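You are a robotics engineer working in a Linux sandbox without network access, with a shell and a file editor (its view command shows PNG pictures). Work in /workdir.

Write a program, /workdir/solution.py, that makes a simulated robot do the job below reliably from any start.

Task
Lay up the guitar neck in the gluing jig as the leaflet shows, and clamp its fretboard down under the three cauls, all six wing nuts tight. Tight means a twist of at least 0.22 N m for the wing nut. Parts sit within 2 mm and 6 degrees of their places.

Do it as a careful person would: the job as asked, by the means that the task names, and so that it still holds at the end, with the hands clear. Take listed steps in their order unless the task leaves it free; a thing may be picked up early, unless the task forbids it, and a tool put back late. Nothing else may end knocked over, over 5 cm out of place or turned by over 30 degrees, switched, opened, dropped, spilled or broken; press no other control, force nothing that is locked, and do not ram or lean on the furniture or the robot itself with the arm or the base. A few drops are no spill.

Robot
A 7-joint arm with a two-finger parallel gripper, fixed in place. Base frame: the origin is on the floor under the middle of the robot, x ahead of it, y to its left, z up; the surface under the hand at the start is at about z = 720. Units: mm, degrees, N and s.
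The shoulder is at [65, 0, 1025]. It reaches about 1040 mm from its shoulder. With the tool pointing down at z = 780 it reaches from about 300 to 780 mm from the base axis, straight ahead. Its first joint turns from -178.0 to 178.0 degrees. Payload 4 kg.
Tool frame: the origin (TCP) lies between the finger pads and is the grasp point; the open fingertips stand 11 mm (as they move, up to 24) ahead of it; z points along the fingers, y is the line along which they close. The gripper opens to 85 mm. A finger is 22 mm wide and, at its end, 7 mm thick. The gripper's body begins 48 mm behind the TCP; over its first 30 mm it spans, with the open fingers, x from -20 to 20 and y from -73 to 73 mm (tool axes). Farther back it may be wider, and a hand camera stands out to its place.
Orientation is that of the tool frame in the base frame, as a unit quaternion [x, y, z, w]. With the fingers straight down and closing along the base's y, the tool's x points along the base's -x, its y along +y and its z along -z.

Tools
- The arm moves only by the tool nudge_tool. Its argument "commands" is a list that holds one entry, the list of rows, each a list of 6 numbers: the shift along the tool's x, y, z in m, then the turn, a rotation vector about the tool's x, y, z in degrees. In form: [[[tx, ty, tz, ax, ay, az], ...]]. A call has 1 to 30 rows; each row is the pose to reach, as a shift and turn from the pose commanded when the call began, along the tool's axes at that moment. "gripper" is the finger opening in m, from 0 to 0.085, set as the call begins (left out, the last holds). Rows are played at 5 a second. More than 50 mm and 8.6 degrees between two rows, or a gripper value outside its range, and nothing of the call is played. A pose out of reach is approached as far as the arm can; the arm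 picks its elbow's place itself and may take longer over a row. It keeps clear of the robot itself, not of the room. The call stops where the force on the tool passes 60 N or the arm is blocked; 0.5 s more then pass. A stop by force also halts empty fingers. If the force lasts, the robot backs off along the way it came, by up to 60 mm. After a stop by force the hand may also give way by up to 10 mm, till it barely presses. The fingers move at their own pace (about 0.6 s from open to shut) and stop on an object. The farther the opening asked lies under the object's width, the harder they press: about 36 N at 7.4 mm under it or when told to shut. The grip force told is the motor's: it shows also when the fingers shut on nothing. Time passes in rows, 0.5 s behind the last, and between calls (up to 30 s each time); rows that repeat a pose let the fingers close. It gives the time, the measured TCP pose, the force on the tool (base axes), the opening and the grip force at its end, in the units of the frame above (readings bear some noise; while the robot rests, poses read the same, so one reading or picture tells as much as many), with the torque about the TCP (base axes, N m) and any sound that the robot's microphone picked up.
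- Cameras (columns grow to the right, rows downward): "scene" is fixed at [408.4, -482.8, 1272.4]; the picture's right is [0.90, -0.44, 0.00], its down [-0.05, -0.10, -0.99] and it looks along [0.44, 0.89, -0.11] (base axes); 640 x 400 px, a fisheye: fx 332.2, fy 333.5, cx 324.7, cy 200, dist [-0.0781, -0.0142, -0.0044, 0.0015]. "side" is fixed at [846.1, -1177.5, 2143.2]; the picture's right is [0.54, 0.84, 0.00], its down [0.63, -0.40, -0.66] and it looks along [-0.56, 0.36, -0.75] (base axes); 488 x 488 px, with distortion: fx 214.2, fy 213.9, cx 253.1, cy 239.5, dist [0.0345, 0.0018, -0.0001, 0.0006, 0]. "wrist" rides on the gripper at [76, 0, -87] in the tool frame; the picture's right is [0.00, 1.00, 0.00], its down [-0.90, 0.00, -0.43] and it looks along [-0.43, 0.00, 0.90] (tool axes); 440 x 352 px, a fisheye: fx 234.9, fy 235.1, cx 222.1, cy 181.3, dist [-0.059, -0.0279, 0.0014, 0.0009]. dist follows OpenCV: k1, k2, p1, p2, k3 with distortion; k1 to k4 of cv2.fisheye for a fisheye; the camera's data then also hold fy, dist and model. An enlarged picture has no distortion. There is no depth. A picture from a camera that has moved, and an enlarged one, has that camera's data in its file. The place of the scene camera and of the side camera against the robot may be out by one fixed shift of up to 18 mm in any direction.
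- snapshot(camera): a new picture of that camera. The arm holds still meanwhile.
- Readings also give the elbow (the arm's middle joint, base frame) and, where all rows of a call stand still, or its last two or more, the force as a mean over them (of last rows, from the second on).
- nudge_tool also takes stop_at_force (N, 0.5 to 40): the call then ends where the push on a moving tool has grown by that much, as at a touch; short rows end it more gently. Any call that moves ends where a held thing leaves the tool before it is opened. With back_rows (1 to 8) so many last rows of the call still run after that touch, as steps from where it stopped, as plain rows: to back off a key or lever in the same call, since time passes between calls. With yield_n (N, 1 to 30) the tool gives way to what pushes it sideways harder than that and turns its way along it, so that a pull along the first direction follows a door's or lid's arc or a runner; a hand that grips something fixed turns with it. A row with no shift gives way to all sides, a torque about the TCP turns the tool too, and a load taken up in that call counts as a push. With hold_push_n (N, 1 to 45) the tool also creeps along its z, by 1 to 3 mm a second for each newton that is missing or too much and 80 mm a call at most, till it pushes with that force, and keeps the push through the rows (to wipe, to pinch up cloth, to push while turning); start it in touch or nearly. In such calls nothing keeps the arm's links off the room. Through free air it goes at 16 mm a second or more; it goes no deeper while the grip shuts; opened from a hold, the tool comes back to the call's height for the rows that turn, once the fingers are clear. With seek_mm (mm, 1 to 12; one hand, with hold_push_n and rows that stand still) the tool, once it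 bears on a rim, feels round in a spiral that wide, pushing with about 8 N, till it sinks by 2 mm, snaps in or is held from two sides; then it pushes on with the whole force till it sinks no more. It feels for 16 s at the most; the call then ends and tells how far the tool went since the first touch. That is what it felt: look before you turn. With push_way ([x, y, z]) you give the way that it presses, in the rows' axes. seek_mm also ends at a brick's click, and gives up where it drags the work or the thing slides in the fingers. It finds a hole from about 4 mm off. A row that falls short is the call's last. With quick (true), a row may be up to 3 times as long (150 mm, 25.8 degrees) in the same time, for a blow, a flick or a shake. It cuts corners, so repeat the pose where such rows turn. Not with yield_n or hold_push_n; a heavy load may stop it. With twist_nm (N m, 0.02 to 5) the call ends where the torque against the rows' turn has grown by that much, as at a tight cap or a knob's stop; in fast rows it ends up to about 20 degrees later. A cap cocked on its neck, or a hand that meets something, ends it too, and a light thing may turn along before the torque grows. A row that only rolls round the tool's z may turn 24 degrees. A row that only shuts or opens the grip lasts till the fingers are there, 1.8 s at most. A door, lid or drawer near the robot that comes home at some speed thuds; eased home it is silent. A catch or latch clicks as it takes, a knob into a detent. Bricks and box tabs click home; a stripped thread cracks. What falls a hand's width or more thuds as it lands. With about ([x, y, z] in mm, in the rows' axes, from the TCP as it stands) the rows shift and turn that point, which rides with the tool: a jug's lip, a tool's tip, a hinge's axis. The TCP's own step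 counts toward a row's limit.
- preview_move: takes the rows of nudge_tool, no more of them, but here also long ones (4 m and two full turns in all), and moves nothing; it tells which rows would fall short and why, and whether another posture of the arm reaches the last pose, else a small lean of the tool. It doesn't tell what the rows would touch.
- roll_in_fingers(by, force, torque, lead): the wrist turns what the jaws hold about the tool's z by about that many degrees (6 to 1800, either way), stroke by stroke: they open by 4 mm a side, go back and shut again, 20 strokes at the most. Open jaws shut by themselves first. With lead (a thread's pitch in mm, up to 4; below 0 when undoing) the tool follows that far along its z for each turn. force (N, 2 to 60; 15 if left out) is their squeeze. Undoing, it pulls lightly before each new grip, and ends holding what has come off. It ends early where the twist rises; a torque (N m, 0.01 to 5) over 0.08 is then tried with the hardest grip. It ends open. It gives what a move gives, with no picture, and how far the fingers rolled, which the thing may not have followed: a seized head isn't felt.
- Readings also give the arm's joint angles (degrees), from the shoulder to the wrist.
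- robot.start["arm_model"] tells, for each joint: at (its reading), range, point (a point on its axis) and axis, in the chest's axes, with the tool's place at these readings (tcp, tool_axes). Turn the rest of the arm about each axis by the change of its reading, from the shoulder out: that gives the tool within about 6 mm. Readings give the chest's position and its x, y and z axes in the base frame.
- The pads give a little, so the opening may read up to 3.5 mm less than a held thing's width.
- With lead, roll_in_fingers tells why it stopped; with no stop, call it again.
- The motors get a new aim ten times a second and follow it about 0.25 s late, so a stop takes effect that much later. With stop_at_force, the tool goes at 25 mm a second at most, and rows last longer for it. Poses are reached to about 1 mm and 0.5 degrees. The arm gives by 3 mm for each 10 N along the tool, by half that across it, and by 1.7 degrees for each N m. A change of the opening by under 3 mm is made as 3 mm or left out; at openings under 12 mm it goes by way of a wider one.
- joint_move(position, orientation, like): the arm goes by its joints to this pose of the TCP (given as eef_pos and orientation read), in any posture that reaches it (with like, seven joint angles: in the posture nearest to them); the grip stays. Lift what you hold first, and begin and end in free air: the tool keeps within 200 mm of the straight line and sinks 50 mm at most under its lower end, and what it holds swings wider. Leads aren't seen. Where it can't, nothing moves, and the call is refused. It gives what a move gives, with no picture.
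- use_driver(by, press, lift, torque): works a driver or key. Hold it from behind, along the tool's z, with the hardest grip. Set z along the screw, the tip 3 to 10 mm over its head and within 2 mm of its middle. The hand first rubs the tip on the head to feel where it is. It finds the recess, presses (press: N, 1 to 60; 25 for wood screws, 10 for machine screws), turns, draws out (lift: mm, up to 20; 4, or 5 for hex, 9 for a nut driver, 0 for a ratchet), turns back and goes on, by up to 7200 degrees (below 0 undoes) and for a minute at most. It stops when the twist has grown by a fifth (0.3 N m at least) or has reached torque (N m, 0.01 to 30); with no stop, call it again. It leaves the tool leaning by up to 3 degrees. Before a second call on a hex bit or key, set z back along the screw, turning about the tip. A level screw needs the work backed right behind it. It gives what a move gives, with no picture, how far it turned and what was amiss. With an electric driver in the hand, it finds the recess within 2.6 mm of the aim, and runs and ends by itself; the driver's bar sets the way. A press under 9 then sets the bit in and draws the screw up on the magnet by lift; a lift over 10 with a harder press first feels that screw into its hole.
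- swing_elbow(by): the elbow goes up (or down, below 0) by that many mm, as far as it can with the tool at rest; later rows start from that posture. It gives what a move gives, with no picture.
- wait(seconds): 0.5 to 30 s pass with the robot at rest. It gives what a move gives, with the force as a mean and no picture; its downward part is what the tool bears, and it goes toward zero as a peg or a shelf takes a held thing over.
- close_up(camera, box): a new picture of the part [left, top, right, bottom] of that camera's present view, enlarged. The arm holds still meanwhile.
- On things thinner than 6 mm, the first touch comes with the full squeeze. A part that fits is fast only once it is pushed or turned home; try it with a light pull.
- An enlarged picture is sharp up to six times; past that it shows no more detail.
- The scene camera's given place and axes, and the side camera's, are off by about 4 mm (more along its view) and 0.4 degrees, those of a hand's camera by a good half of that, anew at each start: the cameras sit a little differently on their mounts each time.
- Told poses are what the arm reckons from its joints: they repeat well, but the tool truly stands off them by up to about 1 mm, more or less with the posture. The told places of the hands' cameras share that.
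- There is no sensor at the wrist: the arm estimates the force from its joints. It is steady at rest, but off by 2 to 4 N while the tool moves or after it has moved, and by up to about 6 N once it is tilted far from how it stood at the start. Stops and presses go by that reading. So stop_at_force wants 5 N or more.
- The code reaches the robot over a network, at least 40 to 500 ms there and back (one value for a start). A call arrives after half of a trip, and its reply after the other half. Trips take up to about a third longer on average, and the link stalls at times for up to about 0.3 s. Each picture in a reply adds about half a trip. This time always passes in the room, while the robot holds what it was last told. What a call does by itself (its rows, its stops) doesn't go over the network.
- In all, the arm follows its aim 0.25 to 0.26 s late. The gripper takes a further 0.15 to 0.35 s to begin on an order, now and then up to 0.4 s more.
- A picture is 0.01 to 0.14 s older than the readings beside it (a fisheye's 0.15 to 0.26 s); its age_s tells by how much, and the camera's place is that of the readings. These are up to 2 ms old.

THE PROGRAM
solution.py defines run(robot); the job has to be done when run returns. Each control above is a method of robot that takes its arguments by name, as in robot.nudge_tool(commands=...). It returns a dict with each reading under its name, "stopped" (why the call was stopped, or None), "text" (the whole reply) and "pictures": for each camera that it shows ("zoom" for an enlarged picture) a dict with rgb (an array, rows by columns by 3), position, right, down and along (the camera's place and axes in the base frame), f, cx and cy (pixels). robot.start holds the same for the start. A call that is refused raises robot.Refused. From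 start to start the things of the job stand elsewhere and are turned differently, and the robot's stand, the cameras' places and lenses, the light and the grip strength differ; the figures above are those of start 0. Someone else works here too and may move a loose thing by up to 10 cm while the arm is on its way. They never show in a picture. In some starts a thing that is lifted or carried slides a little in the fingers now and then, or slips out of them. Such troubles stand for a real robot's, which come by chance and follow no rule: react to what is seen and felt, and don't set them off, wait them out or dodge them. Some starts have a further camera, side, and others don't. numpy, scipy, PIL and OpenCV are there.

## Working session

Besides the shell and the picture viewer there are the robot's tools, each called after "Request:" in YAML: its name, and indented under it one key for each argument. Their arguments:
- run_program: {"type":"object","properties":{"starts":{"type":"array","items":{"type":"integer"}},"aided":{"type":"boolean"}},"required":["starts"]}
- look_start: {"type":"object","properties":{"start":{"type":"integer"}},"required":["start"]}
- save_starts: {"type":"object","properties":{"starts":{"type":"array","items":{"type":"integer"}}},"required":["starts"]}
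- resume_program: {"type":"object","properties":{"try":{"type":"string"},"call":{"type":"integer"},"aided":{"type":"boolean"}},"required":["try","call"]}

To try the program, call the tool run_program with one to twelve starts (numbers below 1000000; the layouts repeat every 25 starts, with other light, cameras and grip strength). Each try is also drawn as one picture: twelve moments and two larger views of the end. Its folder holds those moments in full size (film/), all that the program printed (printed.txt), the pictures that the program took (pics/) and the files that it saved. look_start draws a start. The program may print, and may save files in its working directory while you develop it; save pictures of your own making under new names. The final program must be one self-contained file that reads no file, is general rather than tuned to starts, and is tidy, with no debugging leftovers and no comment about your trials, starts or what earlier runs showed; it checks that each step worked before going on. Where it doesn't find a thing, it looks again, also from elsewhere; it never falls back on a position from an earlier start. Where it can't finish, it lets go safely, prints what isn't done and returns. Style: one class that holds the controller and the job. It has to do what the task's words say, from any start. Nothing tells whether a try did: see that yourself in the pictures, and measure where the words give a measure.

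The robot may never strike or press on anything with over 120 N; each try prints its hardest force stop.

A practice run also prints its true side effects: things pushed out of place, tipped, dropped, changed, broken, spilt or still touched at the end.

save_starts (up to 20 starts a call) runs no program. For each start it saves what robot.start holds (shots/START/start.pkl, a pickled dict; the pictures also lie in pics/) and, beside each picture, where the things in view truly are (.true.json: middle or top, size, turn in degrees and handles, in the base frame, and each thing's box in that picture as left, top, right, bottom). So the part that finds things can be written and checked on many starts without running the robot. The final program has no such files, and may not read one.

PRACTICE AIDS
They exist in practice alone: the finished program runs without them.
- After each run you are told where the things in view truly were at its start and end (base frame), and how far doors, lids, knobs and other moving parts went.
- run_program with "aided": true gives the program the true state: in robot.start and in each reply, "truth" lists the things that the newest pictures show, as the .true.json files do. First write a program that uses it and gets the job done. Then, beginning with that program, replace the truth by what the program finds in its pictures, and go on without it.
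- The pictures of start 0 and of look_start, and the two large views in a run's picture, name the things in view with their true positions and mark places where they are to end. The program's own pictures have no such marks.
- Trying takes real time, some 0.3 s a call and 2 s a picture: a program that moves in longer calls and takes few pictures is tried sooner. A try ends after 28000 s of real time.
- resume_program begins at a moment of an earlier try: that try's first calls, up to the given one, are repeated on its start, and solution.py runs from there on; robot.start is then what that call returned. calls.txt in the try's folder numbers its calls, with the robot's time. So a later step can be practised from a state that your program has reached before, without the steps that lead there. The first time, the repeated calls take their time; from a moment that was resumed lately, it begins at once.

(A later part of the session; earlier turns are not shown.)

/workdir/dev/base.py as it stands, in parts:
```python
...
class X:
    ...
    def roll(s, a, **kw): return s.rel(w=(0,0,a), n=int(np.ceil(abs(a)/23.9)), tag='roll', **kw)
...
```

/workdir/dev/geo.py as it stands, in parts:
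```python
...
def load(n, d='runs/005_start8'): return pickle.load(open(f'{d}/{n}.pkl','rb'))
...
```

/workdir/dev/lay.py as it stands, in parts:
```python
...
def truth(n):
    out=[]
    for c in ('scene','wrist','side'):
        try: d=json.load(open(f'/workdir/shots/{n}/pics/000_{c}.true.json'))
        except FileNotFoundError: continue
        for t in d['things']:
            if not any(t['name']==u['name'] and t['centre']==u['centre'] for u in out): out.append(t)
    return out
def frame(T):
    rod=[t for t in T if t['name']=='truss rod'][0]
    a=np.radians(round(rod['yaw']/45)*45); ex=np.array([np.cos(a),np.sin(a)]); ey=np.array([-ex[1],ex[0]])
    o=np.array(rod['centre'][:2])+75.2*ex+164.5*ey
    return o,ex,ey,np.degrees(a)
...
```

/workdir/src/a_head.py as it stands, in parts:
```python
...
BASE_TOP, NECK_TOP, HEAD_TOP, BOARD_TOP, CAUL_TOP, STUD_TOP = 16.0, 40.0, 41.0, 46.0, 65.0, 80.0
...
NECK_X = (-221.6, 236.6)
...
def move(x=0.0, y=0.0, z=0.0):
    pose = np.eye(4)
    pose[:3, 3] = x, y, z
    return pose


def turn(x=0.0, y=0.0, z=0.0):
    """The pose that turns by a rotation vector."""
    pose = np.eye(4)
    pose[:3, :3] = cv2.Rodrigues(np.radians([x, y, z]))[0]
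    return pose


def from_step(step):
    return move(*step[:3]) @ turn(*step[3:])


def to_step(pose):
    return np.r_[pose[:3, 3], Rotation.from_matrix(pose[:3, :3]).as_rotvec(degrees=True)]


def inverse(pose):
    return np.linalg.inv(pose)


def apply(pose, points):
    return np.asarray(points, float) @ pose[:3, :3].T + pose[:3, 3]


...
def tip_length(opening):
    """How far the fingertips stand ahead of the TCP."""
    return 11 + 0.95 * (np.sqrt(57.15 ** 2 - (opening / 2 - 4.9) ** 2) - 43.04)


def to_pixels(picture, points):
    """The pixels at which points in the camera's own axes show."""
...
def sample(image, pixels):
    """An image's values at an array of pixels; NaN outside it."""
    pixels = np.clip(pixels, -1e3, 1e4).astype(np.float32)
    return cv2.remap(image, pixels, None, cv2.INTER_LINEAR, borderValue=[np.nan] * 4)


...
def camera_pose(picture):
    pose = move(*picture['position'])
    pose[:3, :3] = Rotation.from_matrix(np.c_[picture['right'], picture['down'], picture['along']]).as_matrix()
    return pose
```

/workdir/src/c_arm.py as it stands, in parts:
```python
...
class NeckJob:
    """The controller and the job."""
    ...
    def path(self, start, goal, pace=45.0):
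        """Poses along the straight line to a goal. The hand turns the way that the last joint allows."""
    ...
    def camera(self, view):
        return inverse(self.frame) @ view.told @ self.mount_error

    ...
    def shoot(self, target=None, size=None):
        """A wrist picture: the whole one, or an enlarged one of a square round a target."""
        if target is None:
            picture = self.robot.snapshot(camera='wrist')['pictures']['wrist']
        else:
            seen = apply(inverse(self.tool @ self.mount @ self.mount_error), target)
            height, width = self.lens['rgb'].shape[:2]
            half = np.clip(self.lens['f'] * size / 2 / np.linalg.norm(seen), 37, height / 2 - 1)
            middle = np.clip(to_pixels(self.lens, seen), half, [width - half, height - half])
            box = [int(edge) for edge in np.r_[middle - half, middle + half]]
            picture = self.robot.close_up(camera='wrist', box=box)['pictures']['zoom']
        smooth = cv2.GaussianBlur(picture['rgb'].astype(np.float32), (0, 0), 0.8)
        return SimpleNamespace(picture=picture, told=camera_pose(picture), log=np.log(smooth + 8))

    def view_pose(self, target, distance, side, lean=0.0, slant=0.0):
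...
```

```bash
cd /workdir; for n in 3 4 9; do tail -7 runs/012_start$n/moves.txt | cut -c1-420; echo; done
```

```text
28 close_up {'camera': 'wrist', 'box': [132, 0, 311, 179]}
29 55.0 nudge_tool {'commands': 16, 'gripper': 0.085} p [-118.7, -0.1, 123.2] F [1.6, -0.4, 3.3] T [-0.07, 0.3, 0.04] gap 85.1 0.0 [173, -68, 110, 66, 61, 82, 37] None ['mean force: [1.41, -0.46, 3.28]']
30 close_up {'camera': 'wrist', 'box': [132, 0, 312, 180]}
31 58.7 nudge_tool {'commands': 25, 'gripper': 0.085} p [-184.0, -13.9, 135.3] F [2.0, -0.5, 1.9] T [-0.12, 0.28, 0.09] gap 85.1 0.1 [175, -73, 95, 78, 83, 85, -70] None ['out of reach, approached as far as the arm can: row 14 (row 14: joint 1 at its end (1 is at the shoulder); short by 4.0 mm and 3.0 degrees)']
32 59.6 nudge_tool {'commands': 11} p [-183.4, -13.5, 135.3] F [1.9, -0.6, 1.3] T [-0.19, 0.42, 0.18] gap 85.1 0.0 [176, -72, 95, 78, 84, 85, -71] None ['out of reach, approached as far as the arm can: row 1 (row 1: joint 1 at its end (1 is at the shoulder); short by 7.0 mm and 5.0 degrees)']
33 60.4 nudge_tool {'commands': 11} p [-183.6, -13.8, 134.8] F [1.8, -1.1, 1.9] T [-0.06, 0.18, 0.17] gap 85.1 0.0 [175, -75, 91, 78, 87, 88, -73] None ['out of reach, approached as far as the arm can: row 1 (row 1: joint 1 at its end (1 is at the shoulder); short by 6.0 mm and 5.0 degrees)']
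34 61.2 nudge_tool {'commands': 10} p [-183.4, -14.0, 134.0] F [1.6, -1.0, 1.6] T [-0.07, 0.26, 0.18] gap 85.1 0.1 [175, -75, 91, 78, 87, 88, -74] None ['out of reach, approached as far as the arm can: row 1 (row 1: joint 1 at its end (1 is at the shoulder); short by 7.0 mm and 7.0 degrees)']

30 close_up {'camera': 'wrist', 'box': [133, 0, 313, 179]}
31 61.3 nudge_tool {'commands': 16, 'gripper': 0.085} p [-119.6, 0.9, 123.2] F [0.1, 0.0, 1.5] T [-0.11, 0.19, 0.15] gap 85.0 0.0 [157, -67, 101, 84, 66, 82, 33] None ['mean force: [0.22, 0.02, 1.24]']
32 close_up {'camera': 'wrist', 'box': [132, 0, 312, 179]}
33 67.0 nudge_tool {'commands': 30, 'gripper': 0.085} p [-211.5, 0.1, 134.5] F [0.6, 0.9, -0.5] T [-0.22, 0.12, -0.02] gap 85.0 0.0 [175, -73, 94, 82, 85, 99, -129] None ['out of reach, approached as far as the arm can: row 23 (row 23: joint 1 at its end (1 is at the shoulder); short by 7.0 mm and 9.0 degrees)']
34 67.9 nudge_tool {'commands': 8} p [-211.4, 0.0, 134.5] F [0.7, 0.7, -0.5] T [-0.21, 0.15, 0.06] gap 85.0 0.0 [176, -73, 94, 81, 85, 99, -129] None ['out of reach, approached as far as the arm can: row 1 (row 1: joint 1 at its end (1 is at the shoulder); short by 7.0 mm and 6.0 degrees)']
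35 68.9 nudge_tool {'commands': 7} p [-210.4, -0.2, 134.4] F [0.7, 0.9, -0.5] T [-0.09, 0.24, 0.1] gap 85.0 0.1 [175, -73, 94, 81, 85, 99, -130] None ['out of reach, approached as far as the arm can: row 1 (row 1: joint 1 at its end (1 is at the shoulder); short by 8.0 mm and 7.0 degrees)']
36 69.8 nudge_tool {'commands': 7} p [-210.3, 0.6, 133.8] F [1.0, 1.0, -0.5] T [-0.22, 0.36, 0.18] gap 85.0 0.0 [176, -73, 94, 81, 85, 99, -130] None ['out of reach, approached as far as the arm can: row 1 (row 1: joint 1 at its end (1 is at the shoulder); short by 8.0 mm and 7.0 degrees)']

26 close_up {'camera': 'wrist', 'box': [132, 0, 311, 179]}
27 58.5 nudge_tool {'commands': 16, 'gripper': 0.085} p [-118.6, 0.4, 122.6] F [-1.1, 0.5, -1.3] T [-0.03, -0.16, -0.06] gap 85.2 0.0 [174, -68, 111, 64, 61, 82, 38] None ['mean force: [-1.3, 0.68, -1.81]']
28 close_up {'camera': 'wrist', 'box': [132, 0, 312, 180]}
29 62.9 nudge_tool {'commands': 25, 'gripper': 0.085} p [-180.6, -13.2, 134.9] F [-0.9, -0.4, -3.4] T [0.1, -0.31, -0.11] gap 85.2 0.0 [175, -76, 90, 77, 86, 88, -66] None ['out of reach, approached as far as the arm can: row 14 (row 14: joint 1 at its end (1 is at the shoulder); short by 6.0 mm and 6.0 degrees)']
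30 63.9 nudge_tool {'commands': 11} p [-180.3, -12.9, 134.9] F [-1.6, -1.7, -0.6] T [0.18, -0.37, -0.14] gap 85.2 0.0 [175, -76, 90, 77, 87, 88, -67] None ['out of reach, approached as far as the arm can: row 1 (row 1: joint 1 at its end (1 is at the shoulder); short by 7.0 mm and 6.0 degrees)']
31 64.9 nudge_tool {'commands': 11} p [-180.4, -12.9, 134.8] F [-2.8, -0.6, -0.3] T [0.1, -0.57, -0.1] gap 85.2 0.1 [175, -76, 90, 77, 87, 88, -68] None ['out of reach, approached as far as the arm can: row 1 (row 1: joint 1 at its end (1 is at the shoulder); short by 7.0 mm and 6.0 degrees)']
32 66.0 nudge_tool {'commands': 11} p [-180.3, -14.3, 132.6] F [-1.4, 0.0, -1.6] T [0.01, -0.42, -0.08] gap 85.2 0.0 [175, -75, 92, 78, 86, 87, -72] None ['out of reach, approached as far as the arm can: row 1 (row 1: joint 1 at its end (1 is at the shoulder); short by 5.0 mm and 3.0 degrees)']
```

```bash
cd /workdir; for n in 3 0 8; do echo start $n; grep nudge runs/012_start$n/moves.txt | sed -E "s/nudge_tool \{'commands': ([0-9]+).*\} p (\[[^]]*\]).*gap [0-9.]+ [-0-9.]+ (\[[^]]*\]).*/rows \1 \2 \3/" | head -36; done; python3 -c "
import pickle; s=pickle.load(open('shots/3/start.pkl','rb')); print(s['text'])"
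```

```text
start 3
1 4.6 rows 20 [236.6, 415.8, 420.5] [71, 1, 5, 94, -1, 60, 1]
3 9.5 rows 9 [444.5, 241.0, 419.7] [51, 1, 20, 94, -1, 61, 2]
5 15.6 rows 13 [291.4, -70.8, 242.0] [4, 32, 44, 87, -31, 63, 47]
7 18.2 rows 9 [10.3, -70.4, 241.4] [42, 29, 47, 93, -25, 58, 11]
9 20.6 rows 8 [-249.6, -70.1, 241.6] [60, 44, 46, 68, -27, 70, -18]
11 23.1 rows 8 [-494.3, -39.1, 229.2] [62, 61, 39, 34, -28, 67, -14]
13 25.5 rows 8 [-509.6, -260.1, 241.3] [78, 58, 44, 35, -28, 89, -54]
15 28.1 rows 8 [-249.4, -259.9, 241.6] [89, 28, 52, 98, -17, 58, -33]
17 30.5 rows 8 [10.4, -261.0, 241.5] [80, 1, 63, 124, 3, 46, -19]
19 33.3 rows 9 [290.5, -260.3, 241.4] [79, -23, 100, 117, 24, 51, 10]
21 35.7 rows 8 [189.9, -60.2, 201.6] [132, -38, 125, 95, 38, 55, -19]
23 39.7 rows 16 [113.7, -0.8, 124.4] [157, -51, 142, 77, 32, 63, -109]
25 46.5 rows 30 [232.8, 0.5, 102.6] [129, -78, 98, 66, 56, 83, 78]
27 51.0 rows 18 [0.6, -76.7, 123.7] [158, -51, 124, 93, 46, 62, -47]
29 55.0 rows 16 [-118.7, -0.1, 123.2] [173, -68, 110, 66, 61, 82, 37]
31 58.7 rows 25 [-184.0, -13.9, 135.3] [175, -73, 95, 78, 83, 85, -70]
32 59.6 rows 11 [-183.4, -13.5, 135.3] [176, -72, 95, 78, 84, 85, -71]
33 60.4 rows 11 [-183.6, -13.8, 134.8] [175, -75, 91, 78, 87, 88, -73]
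34 61.2 rows 10 [-183.4, -14.0, 134.0] [175, -75, 91, 78, 87, 88, -74]
start 0
1 6.2 rows 16 [38.6, 449.0, 420.2] [34, 5, -62, 92, 6, 61, -4]
3 12.8 rows 18 [289.1, -70.2, 240.3] [2, 40, -22, 68, 11, 65, 23]
5 15.3 rows 9 [9.5, -70.1, 241.7] [30, 29, -22, 87, 13, 56, -8]
7 17.7 rows 8 [-251.3, -70.3, 241.5] [62, 36, -19, 74, 18, 63, -38]
9 20.1 rows 8 [-511.5, -42.6, 229.5] [92, 56, -12, 40, 31, 70, -58]
11 22.3 rows 7 [-510.2, -260.3, 241.3] [98, 42, -17, 64, 21, 73, -70]
13 24.6 rows 8 [-250.2, -260.3, 240.8] [72, 16, -18, 107, 15, 52, -52]
15 27.0 rows 8 [9.0, -259.7, 241.7] [36, 4, -6, 121, 0, 45, 4]
17 29.5 rows 9 [289.8, -260.3, 241.5] [5, 19, 7, 101, -12, 54, 54]
19 31.9 rows 8 [188.9, -60.5, 201.3] [27, 35, 5, 81, -8, 54, 27]
21 35.8 rows 16 [113.6, 1.4, 123.5] [47, 53, 28, 64, -24, 68, -64]
23 42.4 rows 29 [232.2, -1.0, 102.7] [10, 69, -24, 36, 4, 86, 115]
25 46.7 rows 18 [-0.7, -76.1, 122.7] [49, 41, 7, 87, -6, 53, 6]
27 50.7 rows 16 [-118.5, -0.5, 123.1] [50, 52, -15, 64, 13, 65, 72]
29 57.2 rows 29 [-237.1, 0.6, 102.3] [86, 68, 37, 40, -16, 85, -109]
31 61.2 rows 16 [-195.1, -59.9, 201.5] [74, 35, 12, 82, -5, 54, -16]
33 64.2 rows 11 [-517.6, -141.1, 98.8] [93, 56, -2, 60, 2, 54, 0]
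35 67.9 rows 15 [-454.7, -65.8, 69.0] [65, 68, -30, 51, 3, 59, 77]
37 71.7 rows 15 [-445.8, -164.0, 98.6] [91, 48, -1, 79, 1, 44, 0]
39 75.4 rows 15 [-379.7, -92.1, 68.2] [55, 61, -32, 71, 4, 48, 78]
41 79.0 rows 14 [-436.3, -254.9, 99.1] [96, 40, -1, 94, 0, 35, 0]
43 82.7 rows 15 [-377.9, -177.0, 68.9] [54, 55, -35, 87, 6, 40, 78]
45 86.9 rows 17 [-438.0, -53.9, 98.3] [84, 58, 1, 56, -1, 56, 1]
47 90.6 rows 15 [-363.0, 9.8, 67.9] [56, 69, -28, 48, 2, 61, 78]
49 94.6 rows 16 [-285.4, -151.3, 98.3] [79, 38, 3, 99, -4, 33, 4]
51 98.3 rows 15 [-203.8, -96.7, 68.3] [34, 53, -33, 92, 1, 38, 83]
53 102.1 rows 15 [-276.7, -121.2, 98.8] [78, 40, 4, 95, -5, 35, 5]
55 105.8 rows 15 [-193.1, -70.3, 68.3] [34, 54, -31, 87, 0, 40, 83]
57 111.0 rows 22 [197.8, -210.8, 130.2] [29, 27, 15, 115, -15, 30, 15]
59 113.0 rows 6 [262.3, -226.7, 97.8] [21, 33, 16, 113, -20, 27, 18]
61 116.7 rows 15 [343.2, -280.4, 66.7] [-32, 45, -21, 105, -19, 32, 103]
63 120.5 rows 15 [301.9, -132.5, 130.5] [23, 39, 18, 91, -17, 42, 14]
65 122.8 rows 8 [295.1, -289.6, 130.1] [15, 27, 19, 116, -19, 30, 18]
start 8
1 5.9 rows 26 [483.9, 145.1, 420.2] [-15, 2, -34, 93, 1, 61, -1]
3 11.9 rows 12 [291.2, -70.5, 241.7] [-36, 33, -16, 80, 6, 59, 21]
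5 15.4 rows 9 [11.1, -69.9, 241.8] [-5, 26, -16, 91, 11, 54, -15]
7 18.4 rows 8 [-249.0, -69.1, 241.5] [26, 38, -15, 70, 17, 66, -44]
9 21.5 rows 8 [-501.3, -40.3, 230.0] [50, 60, -10, 33, 26, 70, -45]
11 24.3 rows 7 [-508.8, -260.0, 241.1] [60, 50, -12, 47, 19, 80, -71]
13 27.4 rows 8 [-249.1, -260.1, 241.9] [38, 20, -15, 100, 16, 55, -60]
15 30.5 rows 8 [11.1, -260.3, 241.6] [6, 2, -4, 123, 3, 45, -12]
17 33.7 rows 9 [290.9, -260.0, 241.2] [-26, 12, 18, 111, -14, 51, 51]
19 36.8 rows 8 [190.6, -60.0, 202.1] [-7, 31, 13, 90, -13, 51, 25]
21 41.4 rows 16 [114.2, -1.1, 124.1] [12, 51, 36, 73, -30, 65, -64]
23 48.9 rows 30 [231.9, 0.9, 102.6] [-33, 60, -20, 55, -1, 74, 112]
25 53.9 rows 18 [0.6, -75.7, 123.7] [15, 39, 13, 90, -11, 51, 2]
27 58.6 rows 16 [-119.2, 1.2, 124.0] [13, 52, -10, 65, 9, 64, 68]
29 65.0 rows 25 [-229.1, -23.2, 103.0] [54, 60, 39, 63, -14, 64, -81]
31 68.9 rows 12 [-194.2, -60.4, 202.2] [40, 37, 20, 80, -9, 56, -20]
33 72.3 rows 10 [-486.8, -106.2, 98.3] [50, 62, 4, 46, -4, 62, 2]
35 76.8 rows 15 [-425.9, -30.1, 68.3] [26, 72, -20, 37, -6, 67, 80]
37 81.3 rows 15 [-454.0, -163.4, 98.7] [53, 53, 5, 67, -5, 50, 4]
39 85.7 rows 15 [-397.0, -84.8, 68.6] [22, 64, -24, 59, -4, 55, 81]
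41 90.4 rows 16 [-394.0, -95.3, 98.8] [46, 53, 8, 66, -8, 51, 5]
43 94.8 rows 15 [-325.5, -25.1, 69.1] [14, 64, -23, 58, -5, 55, 82]
45 99.0 rows 14 [-334.7, -279.7, 98.8] [56, 36, 6, 105, -7, 29, 7]
47 103.5 rows 15 [-278.8, -199.7, 69.0] [8, 50, -31, 98, -3, 34, 87]
49 107.9 rows 15 [-265.8, -325.1, 99.0] [55, 28, 4, 121, -7, 21, 7]
51 112.3 rows 15 [-210.1, -246.2, 69.2] [-2, 46, -34, 112, -4, 27, 92]
53 117.2 rows 17 [-259.2, -162.0, 98.8] [42, 38, 8, 99, -10, 33, 10]
55 121.7 rows 15 [-184.7, -99.2, 69.1] [-3, 51, -27, 92, -7, 38, 89]
57 126.8 rows 18 [-6.8, -129.2, 97.9] [17, 32, 13, 113, -17, 26, 17]
59 131.2 rows 15 [87.8, -109.0, 68.0] [-35, 46, -24, 105, -16, 32, 101]
61 136.4 rows 19 [210.8, -198.8, 131.1] [-6, 24, 21, 120, -20, 28, 21]
63 139.2 rows 7 [303.8, -127.6, 131.2] [-12, 35, 24, 101, -23, 39, 21]
65 142.2 rows 8 [304.9, -265.2, 130.7] [-19, 24, 25, 122, -24, 27, 25]
clock: 0.0
eef_pos: [230.6, 397.9, 1059.5]
orientation: [0.0, 1.0, 0.0, 0.0]
wrist_force: [0.0, 0.0, 0.0]
ft_torque: [0.0, 0.0, 0.0]
finger_gap: 85.1
grip_force: 0.0
joint angles: [65.5, 17.1, -1.5, 83.5, 0.4, 79.3, 112.9]
elbow: [116.0, 110.9, 1427.0]
chest position: [-0.2, -0.1, 1024.8]
chest axes: [[1.0, 0.0, 0.0], [0.0, 1.0, 0.0], [0.0, 0.0, 1.0]]
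```

```bash
cd /workdir; cat > dev/data.py <<'E'
import pickle,glob,numpy as np,cv2,sys
def load(n,run='012'): return pickle.load(open(f'/workdir/runs/{run}_start{n}/data.pkl','rb'))
def show(ims,cols,out='/workdir/pics/m.png',s=1,labels=None):
    h=max(i.shape[0] for i in ims); w=max(i.shape[1] for i in ims); rows=-(-len(ims)//cols); M=np.zeros((rows*h,cols*w,3),np.uint8)
    for k,i in enumerate(ims):
        i=np.nan_to_num(i)
        if i.ndim==2: i=np.dstack([i]*3)*(255 if i.max()<=1.01 else 1)
        M[k//cols*h:k//cols*h+i.shape[0],k%cols*w:k%cols*w+i.shape[1]]=np.clip(i,0,255)[:,:,::-1]
    if s!=1: M=cv2.resize(M,None,fx=s,fy=s,interpolation=cv2.INTER_AREA if s<1 else cv2.INTER_CUBIC)
    for k,l in enumerate(labels or []): cv2.putText(M,str(l),(int(k%cols*w*s)+3,int(k//cols*h*s)+12),cv2.FONT_HERSHEY_SIMPLEX,.42,(0,255,255),1)
    cv2.imwrite(out,M)
E
cd dev; python3 -c "
from data import *
ims=[];L=[]
for n in range(12):
    d=load(n)
    for k in ('sur3','sur5','sur7'): ims.append(d[k]['picture']['rgb']); L.append(f'{n} {k}')
show(ims,6,s=.62,labels=L)"
```

```text
(no output)
```

View /workdir/pics/m.png

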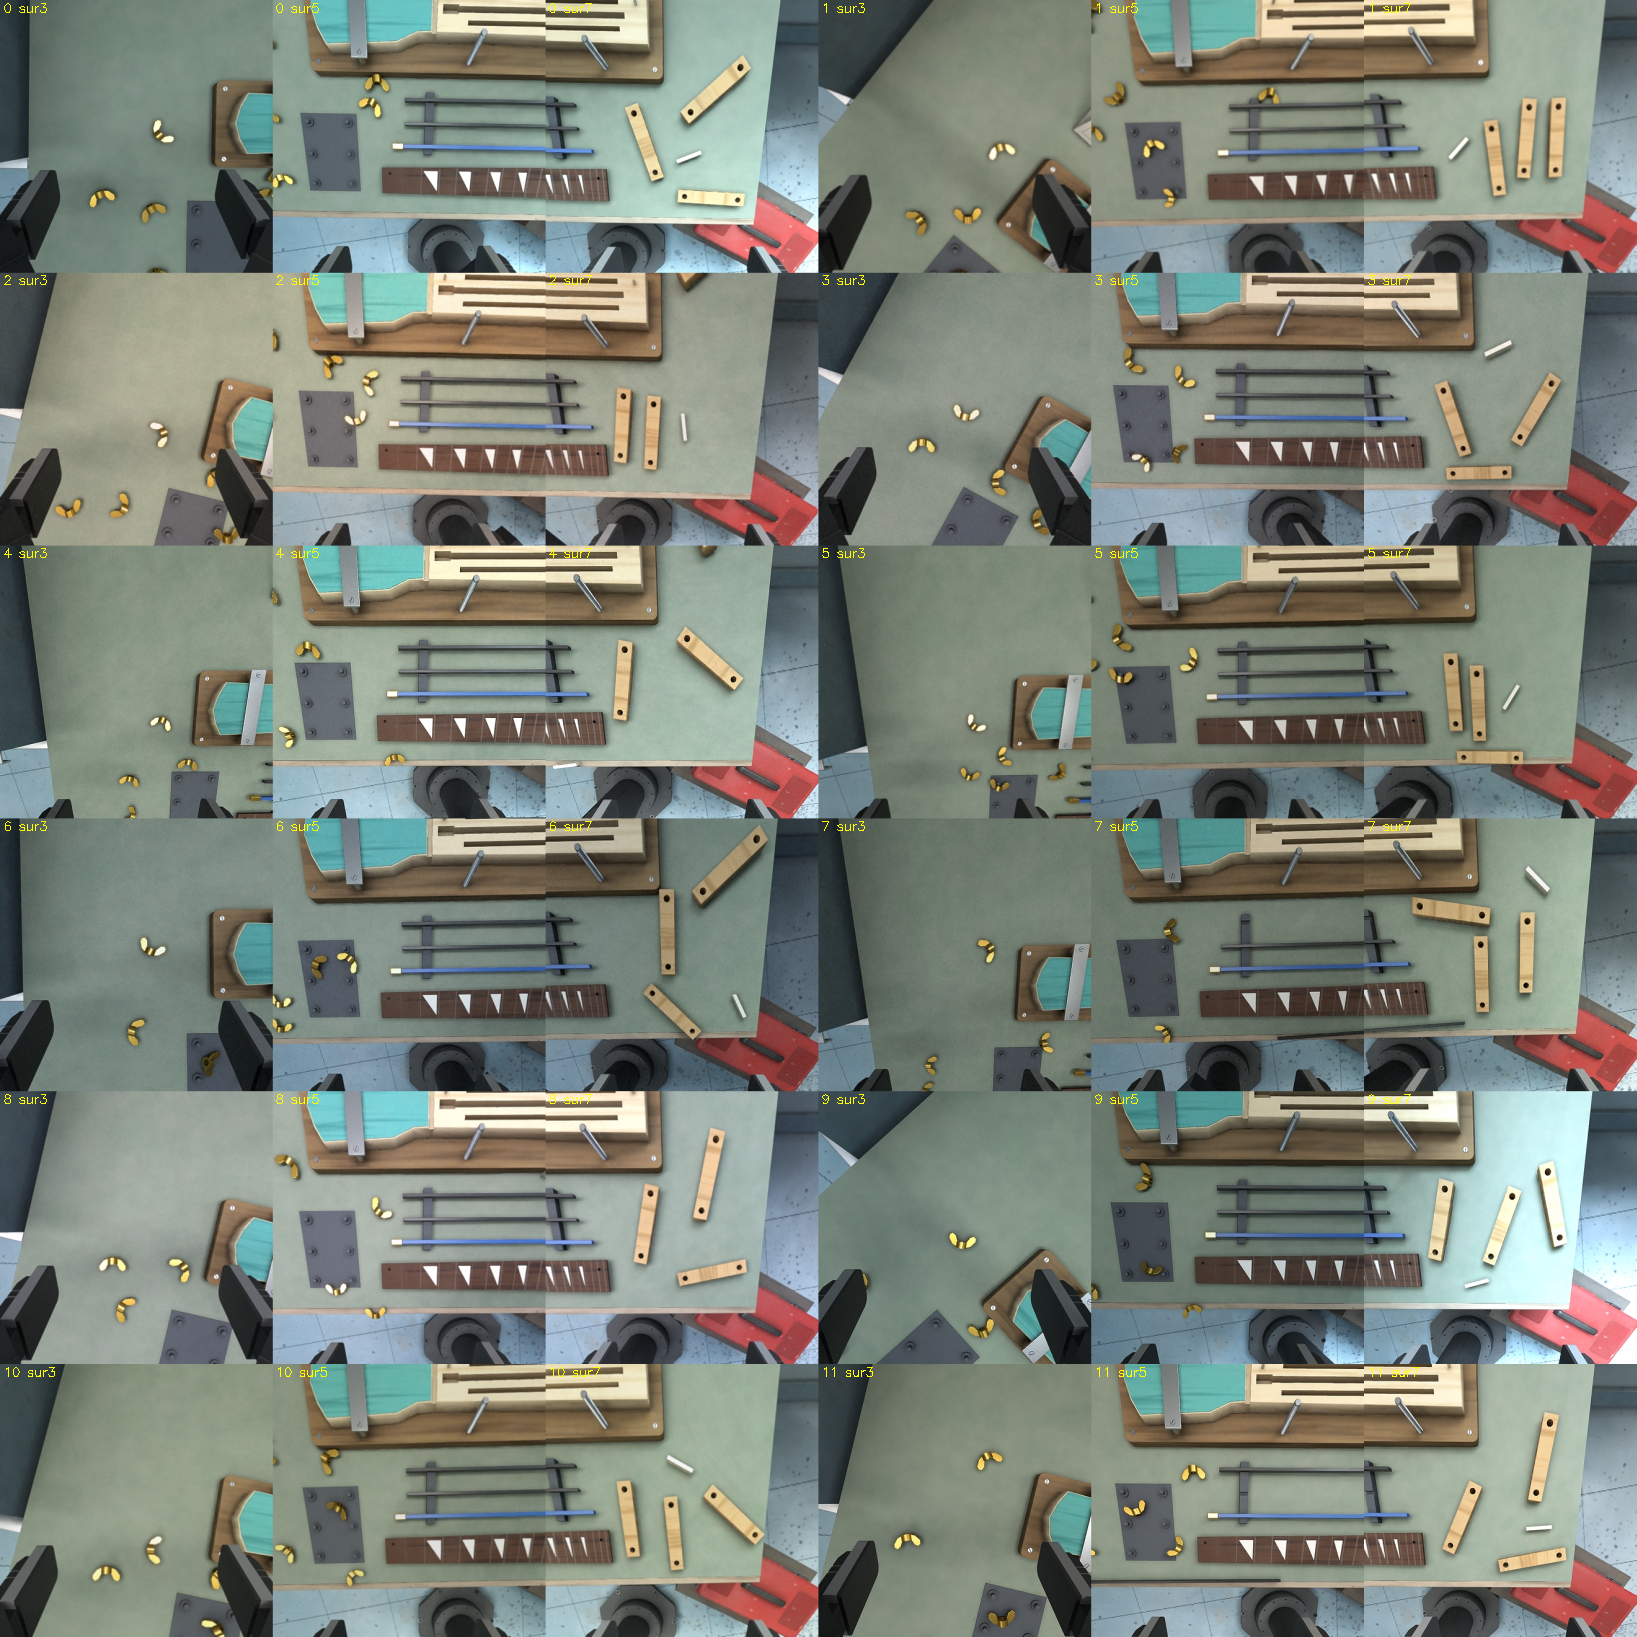

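```bash
cd /workdir && cat > src/b_shapes.py <<'E'
def prism(outline, bottom, top):
    return np.array([(x, y, z) for z in (bottom, top) for x, y in outline], float)


def rectangle(x0, x1, y0, y1):
    return [(x0, y0), (x1, y0), (x1, y1), (x0, y1)]


def circle(x, y, radius, corners=16):
    angles = np.arange(corners) * 2 * np.pi / corners
    return list(zip(x + radius * np.cos(angles), y + radius * np.sin(angles)))


def marks(chain, z=None, spacing=2.0, closed=True):
    """Points along a chain of corners, each with a second one just ahead. The inside is on the left."""
    corners = np.array([(x, y, z) for x, y in chain]) if z is not None else chain
    pairs = []
    for a, b in zip(corners, np.roll(corners, -1, axis=0)[:len(corners) - (not closed)]):
        length = np.linalg.norm(b - a) + 1e-9
        count = int(np.ceil(length / spacing))
        points = a + (b - a) * (np.arange(count)[:, None] + 0.5) / count
        pairs.append(np.stack([points, points + (b - a) / length * 0.1], axis=1))
    return np.concatenate(pairs)


def neck_half_width(x):
    return 26.65 + 0.01315 * x


def neck_marks():
    """The edges of the bare neck's bright top."""
    head, heel = NECK_X
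    rim = [(head, -neck_half_width(head)), (heel, -neck_half_width(heel)),
           (heel, neck_half_width(heel)), (head, neck_half_width(head))]
    half = [(-214.9, 5.05), (-194.1, 5.05), (-194.1, 3.43), (207.8, 3.43)]
    chains = [rim, half + [(x, -y) for x, y in half[::-1]]]
    chains += [rectangle(-181.2, 200.8, y - 2.73, y + 2.73)[::-1] for y in (-14, 14)]
    pairs = np.concatenate([marks(chain, NECK_TOP, 1.0) for chain in chains])
    across = abs(pairs[:, 1, 1] - pairs[:, 0, 1]) > 0.05
    return pairs[across | (np.arange(len(pairs)) % 6 == 0)]


def hand_slices(opening):
    """A finger's cross-sections from its tip back: z, half width, inner and outer y."""
    tip, inner = tip_length(opening), opening / 2
    return [(tip - back, half, inner, inner + thick) for back, half, thick in
            ((0, 11, 7.5), (14, 11, 7.5), (24, 14, 16), (43, 16, 31), (62, 20, 32))]


E
cat > src/d_fit.py <<'E'
    # ------------------------------------------------------------------ fitting shapes to pictures

    def hidden(self, view, opening):
        """The pixels of a picture that the fingers may cover."""
        mask = np.zeros(view.log.shape[:2], np.uint8)
        tool_to_camera = inverse(self.mount @ self.mount_error)
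        for sign in (-1, 1):
            corners = [(x * (half + 1.5), sign * y, z + 1.5) for z, half, inner, outer in hand_slices(opening)
                       for x in (-1, 1) for y in (inner - 1.5, outer + 1.5)]
            pixels = to_pixels(view.picture, apply(tool_to_camera, corners))
            cv2.fillConvexPoly(mask, cv2.convexHull(np.clip(pixels, -2e4, 2e4).astype(np.int32)), 1)
        return mask > 0

    def edges_near(self, view, image, pairs, reach):
        """Where an image falls off most steeply across each mark (in camera axes), within a reach in mm."""
        pixels = to_pixels(view.picture, pairs)
        along = pixels[:, 1] - pixels[:, 0]
        normals = along[:, ::-1] * [-1, 1] / (np.linalg.norm(along, axis=1, keepdims=True) + 1e-9)
        scale = view.picture['f'] / np.maximum(pairs[:, 0, 2], 1)
        offsets = (reach * scale + 4)[:, None] * np.linspace(-1, 1, 49)
        places = pixels[:, :1] + normals[:, None] * offsets[..., None]
        lift = normals[:, None] * 1.2
        fall = sample(image, places - lift) - sample(image, places + lift)
        seen = np.isfinite(fall[:, 16:33]).all(axis=1)
        fall = np.nan_to_num(fall)
        rows = np.arange(len(fall))
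        best = (fall * np.exp(-np.linspace(-1, 1, 49) ** 2))[:, 1:-1].argmax(axis=1) + 1
        before, peak, after = (fall[rows, best + shift] for shift in (-1, 0, 1))
        between = np.clip((after - before) / np.maximum(4 * peak - 2 * before - 2 * after, 1e-6), -1, 1)
        offset = offsets[rows, best] + between * (offsets[:, 1] - offsets[:, 0])
        return SimpleNamespace(points=pixels[:, 0] + normals * offset[:, None], normals=normals, scale=scale,
                               seen=seen, weight=seen * np.clip(peak / 0.12, 0, 1) ** 2)

    def fit(self, sights, place, doubt, reaches):
        """Fits a shape's edges to pictures.

        A sight is a view, an image that is high inside the shape, and a function that gives the shape's
        marks for its pose before the camera. place(change, view) is that pose; doubt is how large each
        number of the change may be. Gives the change and the share of marks that lie on an edge.
        """
        change, doubt, share = np.zeros(len(doubt)), np.array(doubt, float), 0.0
        for reach in reaches:
            found = []
            for view, image, outline in sights:
                pairs = outline(view, place(change, view))
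                if len(pairs):
                    found.append((view, pairs[:, 0], self.edges_near(view, image, apply(place(change, view), pairs), reach)))
            if not found or sum(edges.seen.sum() for _, _, edges in found) < 8:
                return change, 0.0

            def misses(trial, found=found):
                return np.concatenate([((to_pixels(view.picture, apply(place(trial, view), points)) - edges.points)
                                        * edges.normals).sum(axis=1) / edges.scale for view, points, edges in found])

            weight = np.concatenate([edges.weight for _, _, edges in found])
            trust = np.concatenate([edges.weight / max(edges.seen.sum(), 40) for _, _, edges in found]) / 0.02 ** 2
            miss = misses(change)
            slopes = np.stack([(misses(change + step) - miss) / 0.01 for step in np.eye(len(doubt)) * 0.01], axis=1)
            step = np.zeros(len(doubt))
            for spread in (1.0, 0.5, 0.3, 0.3):
                heavy = slopes.T * trust / (1 + ((miss + slopes @ step) / (spread * reach)) ** 2) ** 2
                step = -np.linalg.solve(heavy @ slopes + np.diag(doubt ** -2), heavy @ miss + change / doubt ** 2)
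            change = change + step
            share = (weight * (abs(miss + slopes @ step) < 0.5)).sum() / sum(edges.seen.sum() for _, _, edges in found)
        return change, share

    def brightness(self, view):
        """A picture's brightness, as a share of its bright parts'."""
        image = np.exp(view.log).mean(axis=-1)
        return np.where(view.hidden, np.nan, image / np.percentile(image, 90)).astype(np.float32)

    def calibrate(self, views, doubt, reaches):
        """Fits the jig's pose and the error of the camera's mount to pictures of the bare neck."""
        pairs = neck_marks()

        def place(change, view):
            return inverse(view.told @ self.mount_error @ from_step(change[6:])) @ self.frame @ from_step(change[:6])

        change, share = self.fit([(view, self.brightness(view), lambda *_: pairs) for view in views], place, doubt, reaches)
        self.frame = self.frame @ from_step(change[:6])
        self.mount_error = self.mount_error @ from_step(change[6:])
        return share

E
python3 - <<'E'
import re
s=open('/workdir/src/c_arm.py').read()
s=s.replace("""        smooth = cv2.GaussianBlur(picture['rgb'].astype(np.float32), (0, 0), 0.8)
        return SimpleNamespace(picture=picture, told=camera_pose(picture), log=np.log(smooth + 8))
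""","""        return self.as_view(picture)

    def as_view(self, picture):
        smooth = cv2.GaussianBlur(picture['rgb'].astype(np.float32), (0, 0), 0.8)
        view = SimpleNamespace(picture=picture, told=camera_pose(picture), log=np.log(smooth + 8))
        view.hidden = self.hidden(view, self.gap)
        return view
""")
open('/workdir/src/c_arm.py','w').write(s)
E
cat > dev/off.py <<'E'
import sys,pickle,glob; sys.path.insert(0,'/workdir/dev')
for f in sorted(glob.glob('/workdir/src/*.py')): exec(compile(open(f).read() if False else '', f, 'exec'))
exec(compile(''.join(open(f).read() for f in sorted(glob.glob('/workdir/src/*.py'))),'/tmp/all.py','exec'))
open('/tmp/all.py','w').write(''.join(open(f).read() for f in sorted(glob.glob('/workdir/src/*.py'))))
from data import load, show
from lay import truth, frame
np.set_printoptions(precision=2,suppress=True,linewidth=170)
def mkjob(n):
    return NeckJob(SimpleNamespace(start=pickle.load(open(f'/workdir/shots/{n%25}/start.pkl','rb'))))
def draw(job,view,P,im=None,col=(255,0,0),z=2):
    im=cv2.resize(view.picture['rgb'],None,fx=z,fy=z,interpolation=cv2.INTER_CUBIC) if im is None else im
    for u,v in job.pixels(view,P):
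        if abs(u)<2000 and abs(v)<2000: cv2.circle(im,(int(round((u+.5)*z-.5)),int(round((v+.5)*z-.5))),1 if z>1 else 0,col,-1)
    return im
E
cat > dev/t3.py <<'E'
exec(open('/workdir/dev/off.py').read())
import time
ims=[]; cal={}
for n in range(12):
    d=load(n); j=mkjob(n); j.frame=d['frame']; V=[j.as_view(d[k]['picture']) for k in d if k.startswith('cal')]; t=time.time()
    o,ex,ey,a=frame(truth(n)); j.frame=move(*o,720)@turn(z=a)
    sh=j.calibrate(V,[5,5,1,.1,.1,1,2.5,2.5,2.5,.25,.25,.25],[4,4,3,2,1,.6,.6])
    print(n,len(V),round(sh,2),'jig',to_step(inverse(move(*o,720)@turn(z=a))@j.frame),'mount',to_step(j.mount_error),round(time.time()-t,1))
    cal[n]=(j.frame,j.mount_error); pairs=neck_marks(); res=[]
    for v in V:
        c,s=j.fit([(v,j.brightness(v),lambda *_:pairs)],lambda c,v:inverse(j.camera(v))@from_step(c),[1,1,1,1e-3,1e-3,1e-3],[.6,.6]); res.append(c[:3])
    print('    ',' '.join(str(r) for r in res))
    M=[to_step(inverse(j.mount)@inverse(d[k]['tool'])@camera_pose(d[k]['picture'])) for k in d if k!='frame']
    if n<3: print('    mount dev',np.mean(M,0),np.std(M,0), (j.mount@from_step(np.mean(M,0)))[:3,3])
    if n==0:
        for v in V[:6]:
            im=draw(j,v,pairs[:,0],z=1); im[v.hidden]//=2; im[v.hidden,2]+=100; ims.append(im)
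show(ims,3); pickle.dump(cal,open('/workdir/dev/cal.pkl','wb'))
E
python3 dev/t3.py
```

```text
0 7 1.0 jig [-0.76  0.06  0.68  0.07  0.01 -0.02] mount [-0.36  2.67 -4.25 -0.2  -0.11  0.14] 0.2
     [ 0.06 -0.07  0.53] [ 0.13  0.03 -0.34] [-0.08  0.03 -0.03] [-0.15  0.02 -0.28] [ 0.11 -0.06  0.14] [-0.04 -0.04  0.29] [-0.05  0.06  0.4 ]
    mount dev [-1.04  0.57  0.04 -0.06 -0.03 -0.05] [0.33 0.34 0.17 0.05 0.05 0.05] [ 75.77  -0.34 -86.71]
1 7 0.95 jig [ 0.47 -0.86  0.96  0.03 -0.02 -0.11] mount [1.88 0.89 0.21 0.11 0.2  0.12] 0.2
     [ 0.52 -0.05  0.27] [ 0.12  0.1  -0.33] [ 0.13  0.05 -0.25] [-0.3  -0.02 -0.25] [-0.03 -0.06 -0.07] [ 0.01 -0.05  0.07] [-0.01  0.13  0.63]
    mount dev [-0.22  1.15  0.08 -0.06 -0.01  0.08] [0.32 0.44 0.18 0.05 0.06 0.04] [ 75.36  -0.38 -86.77]
2 7 0.97 jig [-1.32 -1.48 -0.01  0.05 -0.04  0.15] mount [-1.56 -0.57 -5.82 -0.02  0.2  -0.17] 0.2
     [0.12 0.02 0.77] [-0.03 -0.04 -0.34] [0.05 0.05 0.24] [-0.19  0.01 -0.43] [ 0.03 -0.11  0.42] [ 0.47 -0.   -0.12] [-0.08  0.05  0.37]
    mount dev [-0.2   1.27  0.52 -0.04  0.02  0.03] [0.47 0.49 0.22 0.06 0.05 0.04] [ 75.21  -0.42 -86.83]
3 5 1.0 jig [ 0.68 -1.54  0.38 -0.02  0.    0.01] mount [ 2.1   0.4  -8.71  0.11 -0.19 -0.05] 0.1
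     [-0.08 -0.03  0.69] [-0.09 -0.05  0.28] [ 0.02  0.   -0.13] [-0.27  0.01  0.18] [ 0.05 -0.05  0.24]
4 5 1.0 jig [ 0.99  0.12  0.15  0.03 -0.04 -0.02] mount [-0.64 -1.39 -2.   -0.04  0.3   0.19] 0.1
     [-0.11  0.01  0.55] [-0.07 -0.05  0.14] [-0.09 -0.02  0.35] [-0.07  0.04 -0.01] [ 0.09 -0.06  0.3 ]
5 7 0.99 jig [ 0.46 -0.53 -0.87 -0.    0.18 -0.09] mount [ 2.19 -0.74 -0.61 -0.01 -0.09  0.03] 0.2
     [-0.2   0.07  0.95] [-0.22 -0.17  0.78] [-0.34 -0.06  0.92] [-0.2   0.02  0.36] [0.05 0.02 0.09] [0.04 0.04 0.28] [ 0.35 -0.06  0.2 ]
6 7 0.98 jig [ 0.16 -0.11  1.4   0.02  0.04 -0.01] mount [ 0.92 -1.72  1.32 -0.23 -0.27 -0.22] 0.2
     [-0.18  0.01  0.51] [ 0.33 -0.02  0.08] [ 0.02  0.04 -0.12] [-0.19 -0.04 -0.11] [-0.39  0.    0.12] [-0.    0.27  0.04] [ 0.18 -0.02  0.28]
7 7 0.99 jig [ 0.21 -2.11 -0.09  0.02  0.1  -0.08] mount [ 0.89  2.11  1.92  0.31 -0.29  0.04] 0.2
     [-0.21 -0.06  0.87] [-0.25  0.    0.28] [ 0.06 -0.02  0.23] [-0.09  0.04  0.18] [-0.01 -0.09 -0.03] [-0.01 -0.02 -0.13] [0.12 0.04 0.39]
8 7 1.0 jig [ 0.99 -0.27 -0.92  0.01  0.11 -0.05] mount [0.2  1.14 0.26 0.08 0.06 0.29] 0.2
     [-0.19  0.02  0.87] [-0.14 -0.1   0.32] [-0.09  0.01  0.32] [-0.27  0.05 -0.05] [ 0.07 -0.34  0.07] [-0.02 -0.    0.01] [0.04 0.01 0.52]
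9 5 1.0 jig [ 0.08 -1.2   2.26  0.03 -0.02  0.01] mount [ 3.3   0.5   0.05  0.01 -0.   -0.02] 0.1
     [-0.04 -0.02  0.24] [ 0.15  0.08 -0.42] [ 0.04  0.01 -0.19] [-0.11 -0.02 -0.14] [-0.01  0.02  0.12]
10 7 0.99 jig [-0.54 -0.91  0.44  0.02  0.08 -0.01] mount [ 0.63 -1.56 -0.81  0.12 -0.15  0.24] 0.2
     [-0.15 -0.06  0.94] [-0.15  0.03  0.43] [-0.34 -0.01  0.15] [-0.37  0.04  0.07] [ 0.08 -0.02 -0.05] [ 0.01 -0.08  0.08] [-0.02  0.04  0.29]
11 7 0.98 jig [-0.7  -1.36  0.29  0.03  0.04  0.03] mount [-2.05  0.35 -1.44  0.43  0.24 -0.23] 0.2
     [-0.19 -0.01  0.99] [-0.46 -0.01  0.36] [-0.14  0.01  0.39] [-0.1   0.08  0.24] [ 0.13 -0.05  0.21] [ 0.01 -0.02  0.18] [0.02 0.04 0.43]
```

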